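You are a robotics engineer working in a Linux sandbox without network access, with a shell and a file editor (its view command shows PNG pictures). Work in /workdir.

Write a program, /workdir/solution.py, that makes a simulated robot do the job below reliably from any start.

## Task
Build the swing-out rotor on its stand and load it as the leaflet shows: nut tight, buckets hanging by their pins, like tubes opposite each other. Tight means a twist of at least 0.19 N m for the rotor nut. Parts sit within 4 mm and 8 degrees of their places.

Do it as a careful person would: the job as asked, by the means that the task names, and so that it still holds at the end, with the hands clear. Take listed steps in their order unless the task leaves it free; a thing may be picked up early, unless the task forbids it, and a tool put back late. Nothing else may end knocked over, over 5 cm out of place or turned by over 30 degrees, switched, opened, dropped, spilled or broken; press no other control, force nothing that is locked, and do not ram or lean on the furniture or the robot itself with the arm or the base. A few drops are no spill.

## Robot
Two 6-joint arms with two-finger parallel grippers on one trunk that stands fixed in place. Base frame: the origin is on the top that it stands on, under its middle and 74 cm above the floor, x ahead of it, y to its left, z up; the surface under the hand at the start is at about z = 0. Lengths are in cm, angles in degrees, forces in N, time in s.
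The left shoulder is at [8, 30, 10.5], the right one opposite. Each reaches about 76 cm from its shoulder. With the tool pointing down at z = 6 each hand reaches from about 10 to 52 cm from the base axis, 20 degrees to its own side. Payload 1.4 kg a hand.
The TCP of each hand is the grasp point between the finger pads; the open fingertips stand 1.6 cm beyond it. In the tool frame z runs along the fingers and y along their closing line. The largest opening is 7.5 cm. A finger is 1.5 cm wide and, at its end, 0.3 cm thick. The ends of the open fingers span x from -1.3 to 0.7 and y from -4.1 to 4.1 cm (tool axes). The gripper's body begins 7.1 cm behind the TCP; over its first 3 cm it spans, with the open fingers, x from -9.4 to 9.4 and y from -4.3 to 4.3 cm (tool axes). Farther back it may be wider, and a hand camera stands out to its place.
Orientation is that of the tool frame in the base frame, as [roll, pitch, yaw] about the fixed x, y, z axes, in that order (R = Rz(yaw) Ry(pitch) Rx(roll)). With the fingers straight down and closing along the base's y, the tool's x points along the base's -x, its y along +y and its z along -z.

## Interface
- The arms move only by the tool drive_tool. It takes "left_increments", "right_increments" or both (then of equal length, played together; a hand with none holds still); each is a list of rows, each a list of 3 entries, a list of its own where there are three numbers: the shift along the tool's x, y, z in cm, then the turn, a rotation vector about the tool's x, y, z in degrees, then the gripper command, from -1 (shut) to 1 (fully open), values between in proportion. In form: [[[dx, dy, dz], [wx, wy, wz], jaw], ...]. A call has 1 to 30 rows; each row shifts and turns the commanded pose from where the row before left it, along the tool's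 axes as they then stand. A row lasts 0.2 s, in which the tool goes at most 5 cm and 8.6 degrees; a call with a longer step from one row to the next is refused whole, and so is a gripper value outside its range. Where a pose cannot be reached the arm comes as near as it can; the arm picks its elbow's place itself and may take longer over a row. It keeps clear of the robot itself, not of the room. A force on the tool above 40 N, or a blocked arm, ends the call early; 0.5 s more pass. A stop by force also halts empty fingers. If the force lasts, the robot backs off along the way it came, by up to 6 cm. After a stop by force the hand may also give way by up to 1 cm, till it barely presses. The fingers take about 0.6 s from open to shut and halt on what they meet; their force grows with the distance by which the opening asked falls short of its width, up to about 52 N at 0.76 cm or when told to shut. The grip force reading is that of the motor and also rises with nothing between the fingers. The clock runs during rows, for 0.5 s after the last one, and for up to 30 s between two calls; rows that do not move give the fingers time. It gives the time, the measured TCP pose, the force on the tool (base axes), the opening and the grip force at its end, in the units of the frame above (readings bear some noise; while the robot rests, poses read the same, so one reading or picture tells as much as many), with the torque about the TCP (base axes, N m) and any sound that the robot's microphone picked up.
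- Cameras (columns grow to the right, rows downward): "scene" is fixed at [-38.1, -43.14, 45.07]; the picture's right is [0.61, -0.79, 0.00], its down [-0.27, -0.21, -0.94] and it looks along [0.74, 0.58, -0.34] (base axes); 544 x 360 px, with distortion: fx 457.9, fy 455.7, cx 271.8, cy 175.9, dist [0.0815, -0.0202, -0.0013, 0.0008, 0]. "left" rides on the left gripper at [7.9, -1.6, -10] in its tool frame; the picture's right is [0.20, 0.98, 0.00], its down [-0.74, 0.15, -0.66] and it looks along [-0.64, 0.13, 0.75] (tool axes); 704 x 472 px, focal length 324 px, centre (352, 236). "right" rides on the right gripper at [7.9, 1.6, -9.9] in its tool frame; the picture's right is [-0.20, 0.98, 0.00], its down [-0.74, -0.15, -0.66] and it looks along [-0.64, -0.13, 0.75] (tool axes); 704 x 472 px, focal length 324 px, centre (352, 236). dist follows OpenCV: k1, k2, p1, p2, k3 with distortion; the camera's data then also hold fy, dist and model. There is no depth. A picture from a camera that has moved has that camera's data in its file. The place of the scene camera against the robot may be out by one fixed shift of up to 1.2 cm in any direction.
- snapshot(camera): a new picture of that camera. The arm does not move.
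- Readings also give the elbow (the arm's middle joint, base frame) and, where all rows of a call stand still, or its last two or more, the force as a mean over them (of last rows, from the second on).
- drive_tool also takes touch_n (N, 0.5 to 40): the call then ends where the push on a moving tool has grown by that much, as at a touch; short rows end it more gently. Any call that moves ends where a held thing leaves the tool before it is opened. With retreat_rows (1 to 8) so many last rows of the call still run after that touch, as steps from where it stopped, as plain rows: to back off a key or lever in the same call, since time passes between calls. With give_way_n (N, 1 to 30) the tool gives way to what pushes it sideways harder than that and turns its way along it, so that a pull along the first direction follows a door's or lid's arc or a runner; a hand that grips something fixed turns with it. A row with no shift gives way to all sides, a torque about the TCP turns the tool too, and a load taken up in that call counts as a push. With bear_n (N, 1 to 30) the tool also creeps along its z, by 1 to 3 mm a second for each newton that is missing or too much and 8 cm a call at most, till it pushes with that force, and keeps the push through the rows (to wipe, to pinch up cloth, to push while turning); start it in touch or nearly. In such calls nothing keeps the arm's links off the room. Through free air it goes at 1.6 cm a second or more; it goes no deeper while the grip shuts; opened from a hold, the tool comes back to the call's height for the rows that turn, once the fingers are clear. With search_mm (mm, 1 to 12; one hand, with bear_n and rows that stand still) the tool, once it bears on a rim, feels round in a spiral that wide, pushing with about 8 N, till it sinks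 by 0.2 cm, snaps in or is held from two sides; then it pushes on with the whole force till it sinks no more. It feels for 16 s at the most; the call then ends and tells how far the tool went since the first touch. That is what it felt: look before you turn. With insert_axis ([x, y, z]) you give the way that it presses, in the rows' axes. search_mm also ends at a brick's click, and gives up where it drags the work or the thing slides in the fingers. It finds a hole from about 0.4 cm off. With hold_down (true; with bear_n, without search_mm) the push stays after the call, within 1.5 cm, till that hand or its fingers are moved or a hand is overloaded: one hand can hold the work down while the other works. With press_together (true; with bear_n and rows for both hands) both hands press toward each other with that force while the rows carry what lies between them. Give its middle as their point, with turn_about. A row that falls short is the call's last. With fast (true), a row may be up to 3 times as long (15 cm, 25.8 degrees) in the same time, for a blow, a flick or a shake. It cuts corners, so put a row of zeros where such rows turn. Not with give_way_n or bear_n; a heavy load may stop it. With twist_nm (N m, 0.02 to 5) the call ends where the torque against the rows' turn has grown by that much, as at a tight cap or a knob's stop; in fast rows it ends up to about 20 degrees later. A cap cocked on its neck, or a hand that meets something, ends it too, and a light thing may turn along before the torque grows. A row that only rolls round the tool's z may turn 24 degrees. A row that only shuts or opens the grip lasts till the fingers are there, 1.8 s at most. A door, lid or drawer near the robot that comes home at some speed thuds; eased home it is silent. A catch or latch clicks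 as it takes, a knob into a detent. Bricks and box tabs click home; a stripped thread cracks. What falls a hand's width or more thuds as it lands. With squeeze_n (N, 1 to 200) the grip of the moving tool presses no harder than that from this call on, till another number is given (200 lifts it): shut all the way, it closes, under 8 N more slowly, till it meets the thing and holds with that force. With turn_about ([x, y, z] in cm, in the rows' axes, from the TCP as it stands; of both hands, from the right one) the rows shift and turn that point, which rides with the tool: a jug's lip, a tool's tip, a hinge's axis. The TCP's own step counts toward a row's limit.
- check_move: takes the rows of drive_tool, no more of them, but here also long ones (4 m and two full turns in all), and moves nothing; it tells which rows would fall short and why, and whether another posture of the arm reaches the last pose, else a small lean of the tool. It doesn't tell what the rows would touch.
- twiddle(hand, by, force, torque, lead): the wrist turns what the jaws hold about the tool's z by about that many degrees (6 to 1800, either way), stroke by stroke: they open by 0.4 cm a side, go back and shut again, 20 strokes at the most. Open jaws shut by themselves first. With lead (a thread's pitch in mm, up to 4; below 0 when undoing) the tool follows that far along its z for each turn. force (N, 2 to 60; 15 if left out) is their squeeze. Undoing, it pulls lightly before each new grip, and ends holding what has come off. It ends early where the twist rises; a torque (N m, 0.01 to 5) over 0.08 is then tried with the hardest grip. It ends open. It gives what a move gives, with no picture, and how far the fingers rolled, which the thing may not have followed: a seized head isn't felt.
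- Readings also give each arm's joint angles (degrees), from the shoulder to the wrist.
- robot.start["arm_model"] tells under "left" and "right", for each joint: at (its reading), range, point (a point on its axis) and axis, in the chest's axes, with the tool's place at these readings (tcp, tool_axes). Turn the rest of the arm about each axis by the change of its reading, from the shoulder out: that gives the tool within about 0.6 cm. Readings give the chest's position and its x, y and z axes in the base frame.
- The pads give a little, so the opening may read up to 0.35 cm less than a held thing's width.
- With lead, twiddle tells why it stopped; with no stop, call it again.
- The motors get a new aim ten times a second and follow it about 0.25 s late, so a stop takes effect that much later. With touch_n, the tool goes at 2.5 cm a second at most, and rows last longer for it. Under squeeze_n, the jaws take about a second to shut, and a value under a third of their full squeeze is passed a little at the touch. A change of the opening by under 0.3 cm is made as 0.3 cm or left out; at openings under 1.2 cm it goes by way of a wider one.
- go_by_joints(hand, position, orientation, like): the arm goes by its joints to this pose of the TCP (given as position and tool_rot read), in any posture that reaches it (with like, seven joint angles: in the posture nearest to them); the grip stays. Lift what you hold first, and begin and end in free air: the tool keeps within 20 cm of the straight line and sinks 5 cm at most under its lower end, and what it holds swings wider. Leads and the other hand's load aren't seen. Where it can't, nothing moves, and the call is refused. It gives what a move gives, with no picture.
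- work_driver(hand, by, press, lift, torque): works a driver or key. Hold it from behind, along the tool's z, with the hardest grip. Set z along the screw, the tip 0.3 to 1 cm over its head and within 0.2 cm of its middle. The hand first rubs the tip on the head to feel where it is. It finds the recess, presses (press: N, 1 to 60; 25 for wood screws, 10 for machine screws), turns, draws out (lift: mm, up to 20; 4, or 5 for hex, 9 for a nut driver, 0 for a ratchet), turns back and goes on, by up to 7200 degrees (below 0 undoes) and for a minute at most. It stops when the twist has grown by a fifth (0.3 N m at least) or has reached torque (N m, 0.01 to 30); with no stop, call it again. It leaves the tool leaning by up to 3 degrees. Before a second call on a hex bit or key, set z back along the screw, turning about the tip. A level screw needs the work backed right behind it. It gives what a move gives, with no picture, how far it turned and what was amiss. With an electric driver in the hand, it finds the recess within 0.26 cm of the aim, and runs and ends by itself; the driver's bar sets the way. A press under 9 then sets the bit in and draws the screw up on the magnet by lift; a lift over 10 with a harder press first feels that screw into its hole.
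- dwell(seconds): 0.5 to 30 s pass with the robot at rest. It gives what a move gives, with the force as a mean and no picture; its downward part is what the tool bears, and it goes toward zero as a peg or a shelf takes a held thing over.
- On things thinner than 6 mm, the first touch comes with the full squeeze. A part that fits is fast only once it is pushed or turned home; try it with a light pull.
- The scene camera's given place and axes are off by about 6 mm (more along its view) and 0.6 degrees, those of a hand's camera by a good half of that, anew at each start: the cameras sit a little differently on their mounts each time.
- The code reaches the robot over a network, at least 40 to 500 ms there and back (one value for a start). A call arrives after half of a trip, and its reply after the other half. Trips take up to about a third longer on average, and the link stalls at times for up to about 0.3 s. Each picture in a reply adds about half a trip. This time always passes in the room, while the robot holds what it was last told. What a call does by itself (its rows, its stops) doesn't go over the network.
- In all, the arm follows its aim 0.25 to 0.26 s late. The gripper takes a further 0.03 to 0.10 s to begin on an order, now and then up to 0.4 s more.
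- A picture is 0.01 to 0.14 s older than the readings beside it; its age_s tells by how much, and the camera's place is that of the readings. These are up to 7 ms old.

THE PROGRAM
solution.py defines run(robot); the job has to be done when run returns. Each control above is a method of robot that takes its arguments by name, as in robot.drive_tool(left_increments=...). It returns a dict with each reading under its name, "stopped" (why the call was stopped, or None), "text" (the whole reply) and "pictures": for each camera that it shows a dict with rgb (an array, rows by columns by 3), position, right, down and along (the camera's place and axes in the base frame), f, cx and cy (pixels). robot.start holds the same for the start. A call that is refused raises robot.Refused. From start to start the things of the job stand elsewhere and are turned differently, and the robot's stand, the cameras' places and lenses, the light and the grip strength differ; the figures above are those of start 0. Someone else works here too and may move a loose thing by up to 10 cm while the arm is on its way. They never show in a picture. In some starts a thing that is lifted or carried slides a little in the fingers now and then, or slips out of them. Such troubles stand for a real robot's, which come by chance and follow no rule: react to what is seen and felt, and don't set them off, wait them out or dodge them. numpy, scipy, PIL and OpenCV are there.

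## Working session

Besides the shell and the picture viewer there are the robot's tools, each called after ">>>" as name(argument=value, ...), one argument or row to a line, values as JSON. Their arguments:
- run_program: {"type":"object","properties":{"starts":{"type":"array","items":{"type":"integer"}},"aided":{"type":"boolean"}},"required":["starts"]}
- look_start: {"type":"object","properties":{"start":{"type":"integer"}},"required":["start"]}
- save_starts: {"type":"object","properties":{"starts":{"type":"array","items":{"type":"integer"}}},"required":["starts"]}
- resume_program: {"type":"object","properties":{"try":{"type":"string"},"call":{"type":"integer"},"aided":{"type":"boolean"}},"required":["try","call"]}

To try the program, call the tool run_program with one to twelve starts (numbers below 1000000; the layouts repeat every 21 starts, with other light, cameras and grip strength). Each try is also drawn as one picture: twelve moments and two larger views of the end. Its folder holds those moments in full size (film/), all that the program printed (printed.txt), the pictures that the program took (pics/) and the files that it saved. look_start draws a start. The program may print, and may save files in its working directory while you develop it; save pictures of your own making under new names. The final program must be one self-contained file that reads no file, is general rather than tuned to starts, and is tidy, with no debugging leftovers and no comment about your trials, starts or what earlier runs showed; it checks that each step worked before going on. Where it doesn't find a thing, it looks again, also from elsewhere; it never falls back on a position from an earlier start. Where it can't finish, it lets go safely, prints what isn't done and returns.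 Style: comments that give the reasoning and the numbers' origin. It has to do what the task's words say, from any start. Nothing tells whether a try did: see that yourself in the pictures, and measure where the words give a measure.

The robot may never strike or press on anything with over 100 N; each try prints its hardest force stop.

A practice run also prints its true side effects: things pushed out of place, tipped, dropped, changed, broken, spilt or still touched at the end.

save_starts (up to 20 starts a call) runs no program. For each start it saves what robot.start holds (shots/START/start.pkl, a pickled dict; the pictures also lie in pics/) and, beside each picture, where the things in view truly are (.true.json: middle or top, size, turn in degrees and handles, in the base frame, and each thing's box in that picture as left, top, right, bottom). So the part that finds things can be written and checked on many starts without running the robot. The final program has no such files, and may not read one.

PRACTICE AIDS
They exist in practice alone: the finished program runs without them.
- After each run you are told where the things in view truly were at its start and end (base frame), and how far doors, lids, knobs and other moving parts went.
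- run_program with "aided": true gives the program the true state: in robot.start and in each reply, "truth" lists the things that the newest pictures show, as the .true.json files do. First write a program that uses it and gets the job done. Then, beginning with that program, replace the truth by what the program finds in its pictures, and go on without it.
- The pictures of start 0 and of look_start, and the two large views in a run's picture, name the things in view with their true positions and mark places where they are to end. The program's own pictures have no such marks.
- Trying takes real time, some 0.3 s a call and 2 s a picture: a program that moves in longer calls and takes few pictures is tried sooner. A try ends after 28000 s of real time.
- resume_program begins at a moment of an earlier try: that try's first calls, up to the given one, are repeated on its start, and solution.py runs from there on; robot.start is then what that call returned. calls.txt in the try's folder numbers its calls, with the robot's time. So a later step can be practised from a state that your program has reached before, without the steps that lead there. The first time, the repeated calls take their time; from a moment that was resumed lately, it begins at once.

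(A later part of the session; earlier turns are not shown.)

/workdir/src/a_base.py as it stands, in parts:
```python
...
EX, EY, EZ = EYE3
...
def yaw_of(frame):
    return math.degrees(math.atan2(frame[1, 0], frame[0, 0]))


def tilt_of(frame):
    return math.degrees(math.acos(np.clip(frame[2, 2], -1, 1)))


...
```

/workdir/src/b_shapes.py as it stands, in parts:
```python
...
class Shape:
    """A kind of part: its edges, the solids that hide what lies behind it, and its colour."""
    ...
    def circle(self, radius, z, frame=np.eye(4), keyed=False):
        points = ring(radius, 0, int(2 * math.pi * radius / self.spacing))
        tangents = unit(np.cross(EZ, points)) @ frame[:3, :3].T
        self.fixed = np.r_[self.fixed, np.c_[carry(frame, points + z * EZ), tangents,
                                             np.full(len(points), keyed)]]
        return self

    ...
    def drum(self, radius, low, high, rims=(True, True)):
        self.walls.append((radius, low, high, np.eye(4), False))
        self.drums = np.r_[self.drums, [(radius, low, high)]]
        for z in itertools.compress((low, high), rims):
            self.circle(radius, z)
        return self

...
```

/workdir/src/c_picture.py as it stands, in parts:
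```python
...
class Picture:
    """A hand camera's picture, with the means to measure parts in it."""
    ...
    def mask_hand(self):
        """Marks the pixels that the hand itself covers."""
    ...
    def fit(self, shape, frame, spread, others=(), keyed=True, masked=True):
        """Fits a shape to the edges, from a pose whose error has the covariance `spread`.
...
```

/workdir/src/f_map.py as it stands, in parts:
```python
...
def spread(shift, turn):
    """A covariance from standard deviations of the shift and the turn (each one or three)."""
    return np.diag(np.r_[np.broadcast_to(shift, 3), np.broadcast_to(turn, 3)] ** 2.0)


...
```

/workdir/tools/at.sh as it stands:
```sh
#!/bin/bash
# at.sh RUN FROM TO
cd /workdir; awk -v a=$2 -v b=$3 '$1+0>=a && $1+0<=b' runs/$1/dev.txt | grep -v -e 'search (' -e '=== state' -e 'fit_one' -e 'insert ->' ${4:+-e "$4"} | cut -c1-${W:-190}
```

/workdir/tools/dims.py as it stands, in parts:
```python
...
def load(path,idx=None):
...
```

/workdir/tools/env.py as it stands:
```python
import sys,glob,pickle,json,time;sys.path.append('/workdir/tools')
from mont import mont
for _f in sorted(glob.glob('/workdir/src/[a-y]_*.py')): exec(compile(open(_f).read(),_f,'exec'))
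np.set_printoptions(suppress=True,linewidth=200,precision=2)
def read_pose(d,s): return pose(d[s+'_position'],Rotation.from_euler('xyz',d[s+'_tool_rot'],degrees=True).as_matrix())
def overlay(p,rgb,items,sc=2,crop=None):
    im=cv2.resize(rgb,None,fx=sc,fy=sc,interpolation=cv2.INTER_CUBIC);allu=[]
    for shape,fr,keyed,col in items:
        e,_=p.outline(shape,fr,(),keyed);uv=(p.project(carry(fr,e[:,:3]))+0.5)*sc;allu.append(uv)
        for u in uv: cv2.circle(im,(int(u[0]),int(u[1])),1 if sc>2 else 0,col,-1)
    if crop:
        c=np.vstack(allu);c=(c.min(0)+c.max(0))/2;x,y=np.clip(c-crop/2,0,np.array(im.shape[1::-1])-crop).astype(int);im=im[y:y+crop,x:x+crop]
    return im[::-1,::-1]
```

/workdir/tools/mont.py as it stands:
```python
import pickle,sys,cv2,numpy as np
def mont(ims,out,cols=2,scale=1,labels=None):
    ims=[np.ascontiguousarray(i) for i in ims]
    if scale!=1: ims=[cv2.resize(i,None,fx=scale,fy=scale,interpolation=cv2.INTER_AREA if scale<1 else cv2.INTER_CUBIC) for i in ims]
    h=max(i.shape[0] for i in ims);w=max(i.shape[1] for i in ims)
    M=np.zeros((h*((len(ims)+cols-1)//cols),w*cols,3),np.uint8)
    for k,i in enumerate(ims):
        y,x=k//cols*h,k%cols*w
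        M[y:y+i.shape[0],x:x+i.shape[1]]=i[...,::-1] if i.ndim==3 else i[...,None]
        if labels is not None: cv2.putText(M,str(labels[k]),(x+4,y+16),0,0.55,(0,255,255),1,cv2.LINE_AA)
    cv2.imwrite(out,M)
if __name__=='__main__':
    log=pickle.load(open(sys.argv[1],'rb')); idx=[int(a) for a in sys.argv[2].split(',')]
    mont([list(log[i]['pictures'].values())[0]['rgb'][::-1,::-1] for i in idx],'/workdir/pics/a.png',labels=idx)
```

View /workdir/pics/show.png

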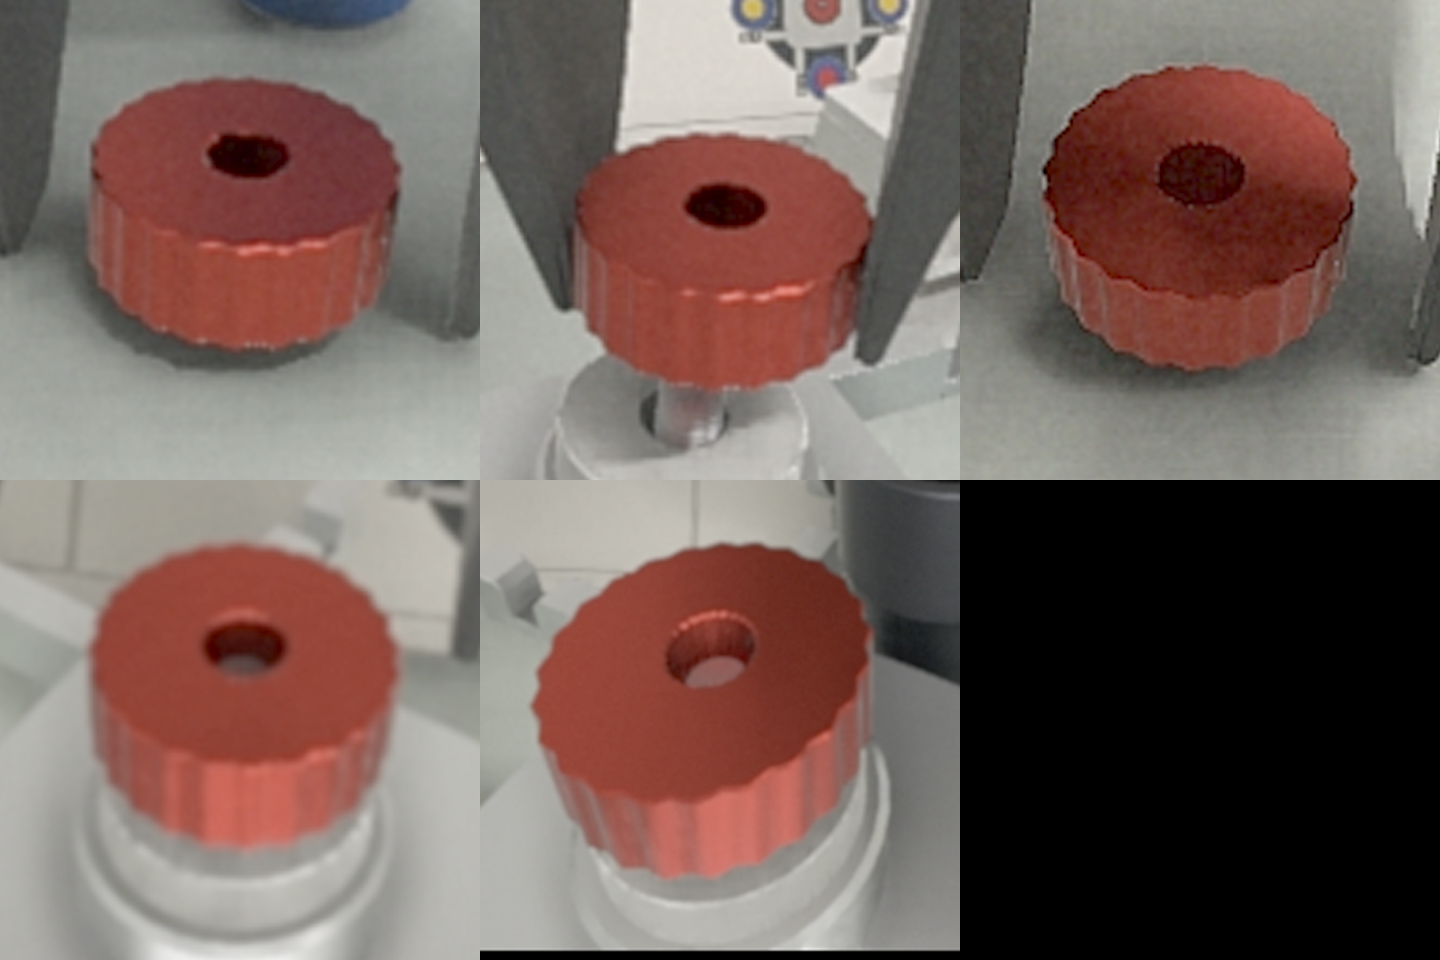

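```bash
cd /workdir && python3 - <<'E'
import cv2,numpy as np,pickle
exec(open('/workdir/tools/env.py').read())
for n in range(39,48):
    d=pickle.load(open(f'runs/026_start4/look{n:03d}.pkl','rb'))
    print(n,[(t[0],t[1][:3,3].round(2),round(yaw_of(t[1]),1),round(tilt_of(t[1]),1)) for t in d['things'] if t[0] in('stand','rotor')])
class H: pass
def pic(run,n):
    d=pickle.load(open(f'runs/{run}/look{n:03d}.pkl','rb'));rgb=cv2.imread(f'runs/{run}/p{n:03d}.png')[...,::-1].copy()
    h=H();h.eye=H();h.eye.mount=h.eye.given_mount=d['mount'];h.gap=d['gap']
    p=Picture(dict(f=d['f'],cx=352,cy=236,right=EX,down=EY,along=EZ,position=(0,0,0),rgb=rgb),h);p.camera=d['camera'];p.mask_hand();return p,d
for run,n in (('026_start4',55),('026_start3',51),('026_start3',53),('026_start2',73),('026_start2',79),('026_start6',75),('023_start0',10),('021_start0',57),('021_start0',58)):
    p,d=pic(run,n);fr=[t[1] for t in d['things'] if t[0]=='nut'][0];out=[]
    for low in (0,0.3,0.4,0.45,0.5,0.55,0.6,0.7):
        s=Shape('n',1,1.6,1.8).drum(1.56,low,1.8).circle(0.39,1.8)
        f=p.fit(s,fr,spread(0.12,0.5));out.append('%.2f:%.2f'%(low,f.quality) if f else '-')
    print(run,n,*out)
E
```

```text
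39 [('stand', array([33.09,  8.12,  0.02]), 1.0, 0.1), ('rotor', array([33.15,  8.16, 10.48]), 1.0, 0.2)]
40 [('stand', array([33.1 ,  8.1 ,  0.04]), 1.0, 0.0), ('rotor', array([33.1 ,  8.11,  7.86]), 0.6, 0.1)]
41 [('stand', array([33.1 ,  8.1 ,  0.04]), 1.0, 0.0), ('rotor', array([33.1 ,  8.11,  7.86]), 0.6, 0.1)]
42 [('stand', array([33.1 ,  8.1 ,  0.03]), 1.0, 0.0), ('rotor', array([33.11,  8.1 ,  7.86]), 0.6, 0.1)]
43 [('stand', array([33.42,  8.14,  0.05]), -0.2, 0.1), ('rotor', array([33.44,  8.15,  7.9 ]), -0.7, 0.2)]
44 [('stand', array([33.37,  8.08,  0.05]), -11.7, 0.5), ('rotor', array([33.44,  8.1 ,  7.9 ]), -12.1, 0.5)]
45 [('stand', array([33.36,  8.1 ,  0.05]), -8.6, 0.5), ('rotor', array([33.43,  8.13,  7.9 ]), -9.0, 0.5)]
46 [('stand', array([33.19,  8.1 ,  0.06]), -8.3, 0.5), ('rotor', array([33.25,  8.13,  7.9 ]), -8.7, 0.5)]
47 [('stand', array([33.11,  8.13,  0.07]), -8.1, 0.5), ('rotor', array([33.17,  8.15,  7.9 ]), -8.5, 0.4)]
026_start4 55 0.00:0.64 0.30:0.72 0.40:0.64 0.45:0.59 0.50:0.70 0.55:0.81 0.60:0.88 0.70:0.92
026_start3 51 0.00:0.71 0.30:0.70 0.40:0.69 0.45:0.71 0.50:0.78 0.55:0.81 0.60:0.83 0.70:0.77
026_start3 53 0.00:0.63 0.30:0.74 0.40:0.86 0.45:0.85 0.50:0.96 0.55:0.97 0.60:0.96 0.70:0.88
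026_start2 73 0.00:0.77 0.30:0.51 0.40:0.75 0.45:0.76 0.50:0.76 0.55:0.92 0.60:0.96 0.70:0.89
026_start2 79 0.00:0.59 0.30:0.58 0.40:0.56 0.45:0.56 0.50:0.55 0.55:0.57 0.60:0.63 0.70:0.65
026_start6 75 - - - - - - - -
023_start0 10 0.00:0.69 0.30:0.72 0.40:0.72 0.45:0.58 0.50:0.63 0.55:0.74 0.60:0.82 0.70:0.92
021_start0 57 0.00:0.68 0.30:0.70 0.40:0.64 0.45:0.67 0.50:0.78 0.55:0.80 0.60:0.84 0.70:0.85
021_start0 58 0.00:0.68 0.30:0.63 0.40:0.74 0.45:0.82 0.50:0.84 0.55:0.89 0.60:0.90 0.70:0.91
```

```bash
cd /workdir && grep -n "held back" runs/026_start5/dev.txt | head -3; tools/at.sh 026_start5 672 700; echo;  tools/at.sh 026_start6 694 716 | cut -c1-150; echo; tools/at.sh 026_start5 868 889 | cut -c1-150; grep -B6 -m1 "right hand is held" runs/026_start5/dev.txt | cut -c1-170
```

```text
85: 142   insert R seat(stand [33.2 14.1 10.4]) !! the right hand is held back
86: 142  fit_one (washer) !! the right hand is held back
421: 680   pick L sleeve[ 30.5 -11.6   0. ] (26,5) !! the left hand is held back
 672    lower -> True rel [-0.11  0.07  0.07] tilt 0.1 twist 0.0 F [1.9, -0.9, 1.5]
 675    look#146 l [True, True, True, None] rot q0.84 s0.40 x5 | buc q0.93 s0.47 x12 | sle q0.84 s0.52 x3 | sle q0.90 s1.00 x57 | yel q0.90 s0.67 x55 | red q0.92 s0.70 x56 | red q0.77 s0.75 
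 675   let_go L seat(bucket [34.9  7.8  3.5]) [0. 0. 0.] ->  
 675   plan sleeve[ 30.4 -11.6   0. ] seat(bucket [31.5 20.2  3.6]) -> (9.08,L,(26,5),seat(bucket [31.5 20.2  3.6])) 
 677    look#147 l [True] sle q0.88 s1.00 x2
 680    arrive z9.0 [-3.7 -0.2  0.7] [-3.7  5.6 -8.6] rot 1.6
 680   pick L sleeve[ 30.5 -11.6   0. ] (26,5) !! the left hand is held back
 682  recover ->  
 682   plan sleeve[ 30.5 -11.6   0. ] seat(bucket [31.5 20.2  3.6]) -> (8.05,L,(30,5),seat(bucket [31.5 20.2  3.6])) 
 684    look#148 l [True] sle q0.89 s1.00 x11
 687    arrive z9.0 [-2.4  4.6 -4.2] [ -3.9   5.  -12.4] rot 1.9
 687   pick L sleeve[ 30.5 -11.7   0. ] (30,5) !! the left hand is held back
 689  recover ->  
 689   plan sleeve[ 30.5 -11.7   0. ] seat(bucket [31.5 20.2  3.6]) -> (7.97,L,(22,6),seat(bucket [31.5 20.2  3.6])) 
 691    look#149 l [True] sle q0.86 s0.95 x7
 694    arrive z9.0 [ -4.4   5.4 -13.6] [-2.   2.  -7.3] rot 1.3
 695    look#150 l [True] sle q0.85 s1.00 x1
 697    arrive z9.0 [ 0.8  2.3 -0.2] [-3.8  3.  -6.5] rot 1.4
 698    look#151 l [True] sle q0.87 s1.00 x1
 700    arrive z9.0 [-1.9  1.9 -2.7] [-1.6  4.  -6.2] rot 1.3

 696    look#161 l [True, True, True, True, None] rot q0.75 s0.21 x6 | buc q0.89 s0.35 x5 | sle q0.85 s0.50 x18 | yel q0.75 s0.58 x4
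 696   let_go L seat(sleeve [35.6 11.3  4.2]) [0. 0. 0.] ->  
 696   plan red tube[ 40.9 -13.6   0.6] seat(sleeve [39.  19.7  4.3]) -> (4.33,L,(29,9),seat(sleeve [39.  19.7  4.3])) 
 698    look#162 l [True] red q0.95 s0.36 x8
 700    look#163 l [True] red q0.78 s0.52 x11
 703    arrive z12.4 [ 1.9 -0.4 -1.3] [  0.5   0.3 -10.4] rot 1.0
 703   pick L red tube[ 40.8 -13.5   0.6] (29,9) !! the left hand is held back
 705  recover ->  
 705   plan red tube[ 40.8 -13.5   0.6] seat(sleeve [39.  19.7  4.3]) -> (1.74,L,(31,9),seat(sleeve [39.  19.7  4.3])) 
 707    look#164 l [True] red q0.95 s0.39 x10
 709    look#165 l [True] red q0.63 s0.70 x12
 712    arrive z12.4 [-1.2 -1.2  4.3] [-0.4 -0.6  0.2] rot 0.2
 713    look#166 l [True] red q0.62 s0.71 x10
 715   pick L red tube[ 41.  -13.7   9.8] (31,9) -> True gap 2.11 posture [-51.  55.  22.   9.  43.]

 870   look#192 r [True, True, None, True, None] rot q0.78 s0.47 x1 | buc q0.89 s0.11 x18 | sle q0.95 s0.40 x48 | yel q0.85 s0.60 x14 | buc q0.93 s0.1
 870  let_go R seat(sleeve [26.8 12.4  4.2]) [0. 0. 0.] ->  
 870   plan red tube[ 45.6 -25.7   0.7] seat(sleeve [31.5 20.2  4.1]) -> (2.55,R,(0,11),seat(sleeve [31.5 20.2  4.1])) 
 872    look#193 r [True] red q0.90 s0.29 x7
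 874    look#194 r [True] red q0.81 s0.67 x7
 877    arrive z12.3 [ 2.8 -0.6 -9. ] [-1.   0.9 -0.8] rot 0.2
 878    look#195 r [True] red q0.91 s0.68 x10
 879    arrive z12.3 [-0.1 -0.2  0.2] rot 0.1
 880    look#196 r [True] red q0.81 s0.68 x5
 882   pick R red tube[ 45.1 -25.7   7.4] (0,11) -> True gap 2.11 posture [ 6. 39. 19.  5. 52.]
 884      look#197 r [True, None, None, True, None] rot q0.86 s0.15 x3 | red q0.78 s0.69 x99 | sle q0.84 s0.21 x1 | red q0.75 s0.68 x12 | sle q0.87 s0
 884     sight ->  rel [-12.18  -1.85   7.98] tilt 9.9 twist 0.0 F [-0.1, -0.3, 0.7]
 885    bring R seat(sleeve [31.5 20.2  4.1]) !! the right arm fell short
 885   insert R seat(sleeve [31.5 20.2  4.1]) !! the right arm fell short
 887  recover ->  
 887   bring R seat(sleeve [31.5 20.2  4.1]) !! the red tube cannot be brought to its place in this grip
 887  insert R seat(sleeve [31.5 20.2  4.1]) !! the red tube cannot be brought to its place in this grip
 889  recover ->  
 889   bring R seat(sleeve [31.5 20.2  4.1]) !! the red tube cannot be brought to its place in this grip
 889  insert R seat(sleeve [31.5 20.2  4.1]) !! the red tube cannot be brought to its place in this grip
 889  the red tube cannot be brought to its place in this grip
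 889  cpu 62 pics 198
 134    look#46 r [True] was q0.79 s1.00 x4
 136   pick R washer[ 39.7 -33.7   8.4] (2,7) -> True gap 2.82 posture [-6. 34. 10. -0. 29.]
 137    bring -> [0. 0. 0.] posture [58. 52. 15. -4. 30.]
 138     look#47 r [True, True] sta q0.78 s0.11 x4 | was q0.88 s0.68 x19
 138    sight ->  rel [-0.81 -0.06  2.5 ] tilt 1.7 twist -0.0 F [-0.7, -1.3, 0.7]
 142    arrive z12.8 [-3.5 -5.   3.7] [0.7 0.3 3.1] [0.3 0.6 2.8] [-0.5 -1.1 12.9] rot 0.9
 142   insert R seat(stand [33.2 14.1 10.4]) !! the right hand is held back
```

```bash
cd /workdir && wc -l src/* && cat src/a_base.py src/b_shapes.py
```

```text
   142 src/a_base.py
   221 src/b_shapes.py
   240 src/c_picture.py
    60 src/e_kin.py
   356 src/f_map.py
   118 src/g_arm.py
   177 src/h_plan.py
   183 src/i_look.py
   447 src/j_job.py
    31 src/kin0.py
    75 src/vis0.py
  2050 total
"""Builds the swing-out rotor on its stand and loads it.

The leaflet's order: collar, rotor, washer, nut (tight), four buckets, four sleeves, four tubes
with like tubes opposite each other.

The arms' readings are some degrees off, and the fits are a fraction of a millimetre wide, so all
is measured by the hand cameras: models of the parts are fitted to the edges in each picture, and
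one Kalman filter keeps the places of the parts together with the errors of both arms. A held part
and its seat are measured in the same picture, where most of what is left of those errors cancels.

Lengths are in cm and angles in degrees. A pose is a 4 x 4 matrix in the base frame; a part's own
frame has its origin in the middle of its underside.
"""
import collections
import itertools
import math

import cv2
import numpy as np
from scipy.spatial.transform import Rotation

EYE3 = np.eye(3)
EX, EY, EZ = EYE3
inv = np.linalg.inv


def norm(v):
    return np.sqrt(np.einsum("...i,...i", v, v))


def unit(v):
    return v / (norm(v)[..., None] + 1e-12)


def wrap(angle, period=360.0):
    return (angle + period / 2) % period - period / 2


def rot(vector):
    """The matrix of a rotation vector."""
    return Rotation.from_rotvec(vector, degrees=True).as_matrix()


def rotvec(matrix):
    return Rotation.from_matrix(matrix[..., :3, :3]).as_rotvec(degrees=True)


def pose(place=(0, 0, 0), axes=EYE3):
    place, axes = np.asarray(place, float), np.asarray(axes, float)
    out = np.zeros(np.broadcast_shapes(place.shape[:-1], axes.shape[:-2]) + (4, 4))
    out[..., :3, :3], out[..., :3, 3], out[..., 3, 3] = axes, place, 1
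    return out


def upright(place, yaw=0.0):
    return pose(place, rot(yaw * EZ))


def raised(frame, height):
    return pose(np.multiply.outer(height, EZ)) @ frame


def about(point, vector):
    """The motion that turns by a rotation vector about a point."""
    turn = rot(vector)
    return pose(point - turn @ point, turn)


def carry(frame, points):
    """Points given in a frame (or in each of several), in the frame's parent."""
    points = np.asarray(points, float)
    if frame.ndim == 2:
        return points @ frame[:3, :3].T + frame[:3, 3]
    return points @ frame[:, :3, :3].transpose(0, 2, 1) + frame[:, None, :3, 3]


def nudged(frame, step, pivot):
    """A pose shifted by step[:3] and turned by step[3:] about the pivot."""
    return pose(step[:3]) @ about(pivot, step[3:]) @ frame


def step_between(old, new, pivot):
    """The step that nudged() needs to get from one pose to the other."""
    motion = new @ inv(old)
    return np.r_[carry(motion, pivot) - pivot, rotvec(motion)]


def lever(arm):
    """Turns a step about one point into the same step about a point that lies `arm` from it."""
    out = np.tile(np.eye(6), (*np.shape(arm)[:-1], 1, 1))
    out[..., :3, 3:] = np.radians(np.cross(np.asarray(arm)[..., None, :], EYE3))
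    return out


def in_axes(frame):
    """Turns a step in a frame's own axes into the same step in its parent's axes."""
    out = np.zeros((*frame.shape[:-2], 6, 6))
    out[..., :3, :3] = out[..., 3:, 3:] = frame[..., :3, :3]
    return out


def between(old, new, shift=3.0, turn=6.0):
    """Poses on the straight way to a new one, at most this shift and turn apart."""
    step = step_between(old, new, old[:3, 3])
    count = int(max(norm(step[:3]) / shift, norm(step[3:]) / turn)) + 1
    return [nudged(old, step * (k + 1) / count, old[:3, 3]) for k in range(count)]


def yaw_of(frame):
    return math.degrees(math.atan2(frame[1, 0], frame[0, 0]))


def tilt_of(frame):
    return math.degrees(math.acos(np.clip(frame[2, 2], -1, 1)))


def heading(yaw):
    yaw = np.radians(yaw)
    return np.stack([np.cos(yaw), np.sin(yaw), 0 * yaw], -1)


def hand_axes(yaw, pitch):
    """Tool axes with a level closing line and the fingers `pitch` ahead of straight down."""
    yaw, pitch = np.broadcast_arrays(yaw, np.radians(pitch))
    ahead, sin, cos = heading(yaw), np.sin(pitch)[..., None], np.cos(pitch)[..., None]
    return np.stack([-cos * ahead - sin * EZ, heading(yaw + 90), sin * ahead - cos * EZ], -1)


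def hand_angles(frame):
    """Yaw and pitch of a tool pose, as hand_axes() takes them."""
    yaw = math.degrees(math.atan2(-frame[0, 1], frame[1, 1]))
    return yaw, math.degrees(math.atan2(frame[:3, 2] @ heading(yaw), -frame[2, 2]))


class Trouble(Exception):
    """A step did not work; it may be tried again."""




class NoWay(Trouble):
    """A move could not be planned, so nothing has moved."""
# ---------------------------------------------------------------------------- the parts' shapes
# The sizes were measured in close-up pictures of the parts.

def ring(radius, z, count, start=0.0, sweep=360.0):
    return radius * heading(start + sweep * (np.arange(count) + 0.5) / count) + z * EZ


def corners(half_x, half_y, z):
    return [(x * half_x, y * half_y, z) for x, y in ((1, 1), (-1, 1), (-1, -1), (1, -1), (1, 1))]


def slab(start, way, low, high):
    """Where a ray enters and leaves the space between two parallel planes."""
    way = np.where(abs(way) < 1e-9, 1e-9, way)
    a, b = (low - start) / way, (high - start) / way
    return np.minimum(a, b), np.maximum(a, b)


class Shape:
    """A kind of part: its edges, the solids that hide what lies behind it, and its colour."""

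    def __init__(self, name, count, radius, height, colour=None, period=0.0, spacing=0.1):
        self.name, self.count, self.radius, self.height = name, count, radius, height
        self.colour = colour  # ranges of log(R/G), log(B/G) and log(G), against the table's
        self.period = period  # the turn after which it looks the same again; 0 if it is round
        self.spacing = spacing
        self.middle = height / 2 * EZ
        self.fixed = np.zeros((0, 7))  # point, tangent, and 1 for an edge that shows the turn
        self.walls, self.drums, self.boxes = [], np.zeros((0, 3)), np.zeros((0, 2, 3))
        self.inside = self.outside = None

    def circle(self, radius, z, frame=np.eye(4), keyed=False):
        points = ring(radius, 0, int(2 * math.pi * radius / self.spacing))
        tangents = unit(np.cross(EZ, points)) @ frame[:3, :3].T
        self.fixed = np.r_[self.fixed, np.c_[carry(frame, points + z * EZ), tangents,
                                             np.full(len(points), keyed)]]
        return self

    def samples(self, a, b, keyed):
        count = max(2, int(norm(b - a) / self.spacing))
        return np.c_[a + np.outer((np.arange(count) + 0.5) / count, b - a),
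                     np.tile([*unit(b - a), keyed], (count, 1))]

    def path(self, points, yaw=0.0):
        points = carry(upright((0, 0, 0), yaw), points)
        self.fixed = np.vstack([self.fixed, *(self.samples(a, b, True)
                                              for a, b in zip(points, points[1:]))])
        return self

    def drum(self, radius, low, high, rims=(True, True)):
        self.walls.append((radius, low, high, np.eye(4), False))
        self.drums = np.r_[self.drums, [(radius, low, high)]]
        for z in itertools.compress((low, high), rims):
            self.circle(radius, z)
        return self

    def box(self, low, high, yaw=0.0):
        ends = carry(upright((0, 0, 0), yaw), [low, high])
        self.boxes = np.r_[self.boxes, [[ends.min(0), ends.max(0)]]]
        return self

    def probes(self, inside, foot, head, bottom=0.0):
        """Points that show its colour and points that do not, for a view along its own x."""
        sides = [(0, s * (r + 0.55), z) for s in (1, -1)
                 for r, z in np.linspace((foot, bottom), (head, self.height), 5)]
        self.inside = np.vstack([ring(r, z, 8) for r, z in inside])
        self.outside = np.r_[ring(head + 0.7, self.height, 5, -75, 150), sides,
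                             ring(foot + 0.7, bottom, 5, 105, 150)]
        return self

    def edges(self, eye):
        """The fixed edges, and the outlines of the round walls as seen from the eye."""
        found = [self.fixed]
        for radius, low, high, frame, keyed in self.walls:
            x, y, _ = carry(inv(frame), eye)
            if math.hypot(x, y) > radius:
                graze = math.acos(radius / math.hypot(x, y))
                for foot in radius * heading(np.degrees(math.atan2(y, x) + np.r_[graze, -graze])):
                    found.append(self.samples(*carry(frame, foot + np.outer((low, high), EZ)),
                                              keyed))
        return np.vstack(found)

    def hides(self, points, eye, margin):
        """Which points its solids, grown by the margin, hide from the eye."""
        way = eye - points
        radius, low, high = self.drums.T[:, :, None]
        a = (way[:, :2] ** 2).sum(1) + 1e-12
        b = (points[:, :2] * way[:, :2]).sum(1)
        root = b * b - a * ((points[:, :2] ** 2).sum(1) - (radius + margin) ** 2)
        half = np.sqrt(np.maximum(root, 0))
        enter, leave = slab(points[:, 2], way[:, 2], low - margin, high + margin)
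        hidden = (np.maximum(np.maximum(enter, (-b - half) / a), 0)
                  < np.minimum(np.minimum(leave, (half - b) / a), 1)).any(0)
        enter, leave = slab(points, way, self.boxes[:, :1] - margin, self.boxes[:, 1:] + margin)
        return hidden | (np.maximum(enter.max(2), 0) < np.minimum(leave.min(2), 1)).any(0)

    def distance(self, points):
        """How far points in its own frame are from its solids."""
        radius, low, high = self.drums.T[:, :, None]
        beyond = np.stack([norm(points[:, :2]) - radius,
                           np.maximum(low - points[:, 2], points[:, 2] - high)], -1)
        past = np.maximum(self.boxes[:, :1] - points, points - self.boxes[:, 1:])
        return np.r_[norm(np.maximum(beyond, 0)), norm(np.maximum(past, 0))].min(0)


SHOULDER, SHAFT_TOP, STUD_TOP = 6.6, 10.25, 12.5  # heights on the stand
FORK_RADIUS, FORK_FLOOR, PIN_HEIGHT, PIN_RADIUS = 6.36, 0.45, 5.8, 0.3
PALE = ((0.018, 0.09), (0.0, 0.09))  # bare metal is neutral, and the table a little green


def make_stand():
    stand = Shape("stand", 1, 6.2, STUD_TOP, ((-0.14, 0.05), (0.05, 0.24), (-1.6, -0.5)), 90)
    stand.drum(6.2, 0, 1.2).circle(5.8, 1.62).drum(1.28, 2.9, SHOULDER + 0.05, (False, True))
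    stand.drums = np.r_[stand.drums, [(5.8, 0, 1.6), (1.7, 0, 2.3)]]
    stand.drum(0.375, SHAFT_TOP, STUD_TOP - 0.1, (False, False)).circle(0.3, STUD_TOP)
    stand.box((-0.67, -0.67, SHOULDER), (0.67, 0.67, SHAFT_TOP))
    for yaw in range(0, 360, 90):
        stand.path([(0.67, 0.67, SHOULDER + 0.05), (0.67, 0.67, SHAFT_TOP)], yaw)
        for z in (SHOULDER + 0.05, SHAFT_TOP):
            stand.path([(0.67, -0.67, z), (0.67, 0.67, z)], yaw)
    stand.inside = np.r_[ring(5.7, 1.2, 16), ring(3, 1.6, 8), ring(0.7, 5.5, 4)]
    stand.outside = np.r_[ring(6.8, 1.4, 6, 20, 70), ring(6.8, 1.4, 6, -90, 70),
                          ring(6.8, 0, 12, 90, 180)]
    return stand


def make_rotor():
    rotor = Shape("rotor", 1, 8.2, 2.6, (*PALE, (-0.55, 0.35)), 90, 0.13)
    rotor.drum(1.78, 1.2, 2.55, (False, False)).circle(1.72, 2.6)
    rotor.box((-3.6, -3.6, 0), (3.6, 3.6, 1.18))
    inside, outside = [], []
    for yaw in range(0, 360, 90):
        rotor.path([(0.725, -0.725, 2.6), (0.725, 0.725, 2.6)], yaw)
        rotor.path([(3.6, -1.9, 1.18), (3.6, 1.9, 1.18)], yaw)
        for y, (x0, x1) in itertools.product((2.455, -2.455), ((3.6, 5.89), (6.83, 7.7))):
            block = np.add(corners((x1 - x0) / 2, 0.358, 1.16), ((x0 + x1) / 2, y, 0))
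            rotor.path(block if x0 > 4 else block[[2, 3, 0, 1]], yaw)
            rotor.box((x0, y - 0.35, 0), (x1, y + 0.35, 1.16), yaw)
        turn = upright((0, 0, 0), yaw)
        inside += [carry(turn, [(x, y, 0.8) for x in (2.6, 4.4, 5.4, 7.2) for y in (2.45, -2.45)])]
        outside += [carry(turn, [(5.2, 0, 0.6), (6.4, 0.9, 0.6), (6.4, -0.9, 0.6), (7.6, 0, 0.6),
                                 (4.5, 4.5, 0.6), (6.5, 4, 0.6), (6.5, -4, 0.6), (9, 2.45, 0.6)])]
    rotor.inside, rotor.outside = np.vstack(inside), np.vstack(outside)
    return rotor


def make_bucket():
    bucket = Shape("bucket", 4, 2.0, 8.0, ((-0.3, 0.3), (-0.3, 0.35), (-9, -0.8)), 180)
    bucket.drum(1.754, 0.1, 5.31, (True, False)).drum(2.0, 5.31, 8.0).circle(1.63, 8.0)
    for side in (90, -90):
        pin = pose(PIN_HEIGHT * EZ, rot(side * EX))
        bucket.walls.append((0.29, 2.0, 2.9, pin, True))
        bucket.circle(0.29, 2.9, pin, keyed=True)
    bucket.box((-0.18, -2.85, PIN_HEIGHT - 0.18), (0.18, 2.85, PIN_HEIGHT + 0.18))
    return bucket.probes([(1.3, 0.7), (1.3, 3), (1.5, 5.5), (1.5, 7.7)], 1.75, 2.0)


def make_tube(name, colour):
    tube = Shape(name, 2, 1.1, 11.9, colour)
    tube.drum(1.08, 10.69, 11.9).drum(0.745, 2.0, 10.69, (False, False))
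    tube.middle = 11.3 * EZ
    return tube.probes([(0.6, 11.0), (0.6, 11.7)], 1.0, 1.0, bottom=10.7)


def make_leaflet():
    """An easel whose printed face looks along its own -y and leans back by 20 degrees."""
    leaflet = Shape("leaflet", 1, 23.0, 26.5, ((0.032, 0.13), (-0.06, 0.05), (-0.6, 0.7)), 360, 0.4)
    foot, top = np.array([0, -9.65, 0.05]), np.array([0, 0, 26.5])

    def face(across, up):
        return foot + up * (top - foot) + across * EX

    leaflet.path([face(-21, 0.7), face(-21, 0), face(21, 0), face(21, 0.7)])
    for up in np.arange(0.05, 1, 0.1):
        leaflet.box((-21, -9.65 * (1 - up) + 0.5, 0), (21, 9.65 * (1 - up), 26.5 * up))
    return leaflet


YELLOW, RED = ((0.1, 0.45), (-1.6, -0.4)), ((0.55, 1.7), (-0.45, 0.15))
STAND, ROTOR, BUCKET, LEAFLET = make_stand(), make_rotor(), make_bucket(), make_leaflet()
COLLAR = Shape("collar", 1, 1.7, 1.2, (*YELLOW, (-1.5, 0.1))).drum(1.7, 0, 1.2).circle(1.12, 1.2)
COLLAR.probes([(1.4, 1.2), (1.4, 0.7)], 1.7, 1.7)
WASHER = Shape("washer", 1, 1.5, 0.8, (*PALE, (-0.3, 0.9))).drum(1.5, 0, 0.8).circle(0.42, 0.8)
WASHER.probes([(1.1, 0.8), (0.8, 0.8)], 1.5, 1.5)
NUT = Shape("nut", 1, 1.6, 1.8, (*RED, (-2.4, -0.7))).drum(1.56, 0, 1.8).circle(0.39, 1.8)
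NUT.probes([(1.1, 1.8), (1.1, 0.6)], 1.6, 1.6)
SLEEVE = Shape("sleeve", 4, 1.8, 8.6, ((-0.9, -0.18), (0.3, 0.9), (-2, 0.3)))
SLEEVE.drum(1.463, 0.2, 7.25, (False, False)).drum(1.8, 7.25, 8.6).circle(0.864, 8.6)
SLEEVE.probes([(1.0, 1), (1.0, 3.5), (1.0, 6), (1.35, 8.5)], 1.46, 1.8)
RED_TUBE = make_tube("red tube", (*RED, (-1.8, -0.3)))
YELLOW_TUBE = make_tube("yellow tube", (*YELLOW, (-0.7, 0.7)))
TUBES = (RED_TUBE, YELLOW_TUBE)
TUBE_FOOT, TUBE_SPACING = 0.6, 4.4  # in the rack
TABLE = Shape("table", 1, 0.0, 0.0, ((-0.04, 0.022), (-0.045, 0.035), (-0.7, 0.5)))
RACK = Shape("rack", 1, 9.5, 7.0).box((-9, -3.1, 0), (9, 3.1, 7))
PARTS = (STAND, SLEEVE, BUCKET, ROTOR, *TUBES, NUT, COLLAR, WASHER)

# How each part is held: its width there, the lowest height on it that the fingertips may reach
# (clear of the table, the rotor's plate, the fork or the bucket's rim), and the squeeze in N.
Grip = collections.namedtuple("Grip", "width floor squeeze")
GRIPS = {COLLAR: Grip(3.4, 0.18, 20), ROTOR: Grip(3.6, 1.38, 35), WASHER: Grip(3.0, 0.14, 20),
         NUT: Grip(3.2, 0.25, 20), BUCKET: Grip(4.0, 6.55, 25), SLEEVE: Grip(3.6, 7.45, 20),
         RED_TUBE: Grip(2.2, 10.3, 14), YELLOW_TUBE: Grip(2.2, 10.3, 14)}

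# The fingers in the tool frame, as (x, distance outward from the pad, z).
OPEN = 7.5
FINGER_OUTLINE = np.array([(-3.377, 0, -2.3), (-0.724, 0, 1.392), (0.498, 0, 1.502),
                           (0.65, 0.233, 1.431), (0.74, 0.668, -1.405), (0.851, 2.06, -5.0)])
FINGER_SOLIDS = (np.r_[FINGER_OUTLINE[:5], [(0.75, 0, -2.3)]],
                 np.r_[FINGER_OUTLINE[[0, 4, 5]], [(0.85, 2.45, -6.1), (0.75, 0, -6.8),
                                                   (-9, 0, -6.5), (-4, 2.45, -6.8)]],
                 np.array(list(itertools.product((-7.5, -1), (-4.9, 2.6), (-6.1, -7.5)))))


def on_fingers(points, gap):
    return [(points + gap / 2 * EY) * (1, side, 1) for side in (1, -1)]


FINGERS = Shape("fingers", 1, 8.0, 0.0, period=360)
FINGERS.path(on_fingers(FINGER_OUTLINE, OPEN)[0]).path(on_fingers(FINGER_OUTLINE, OPEN)[1])
```

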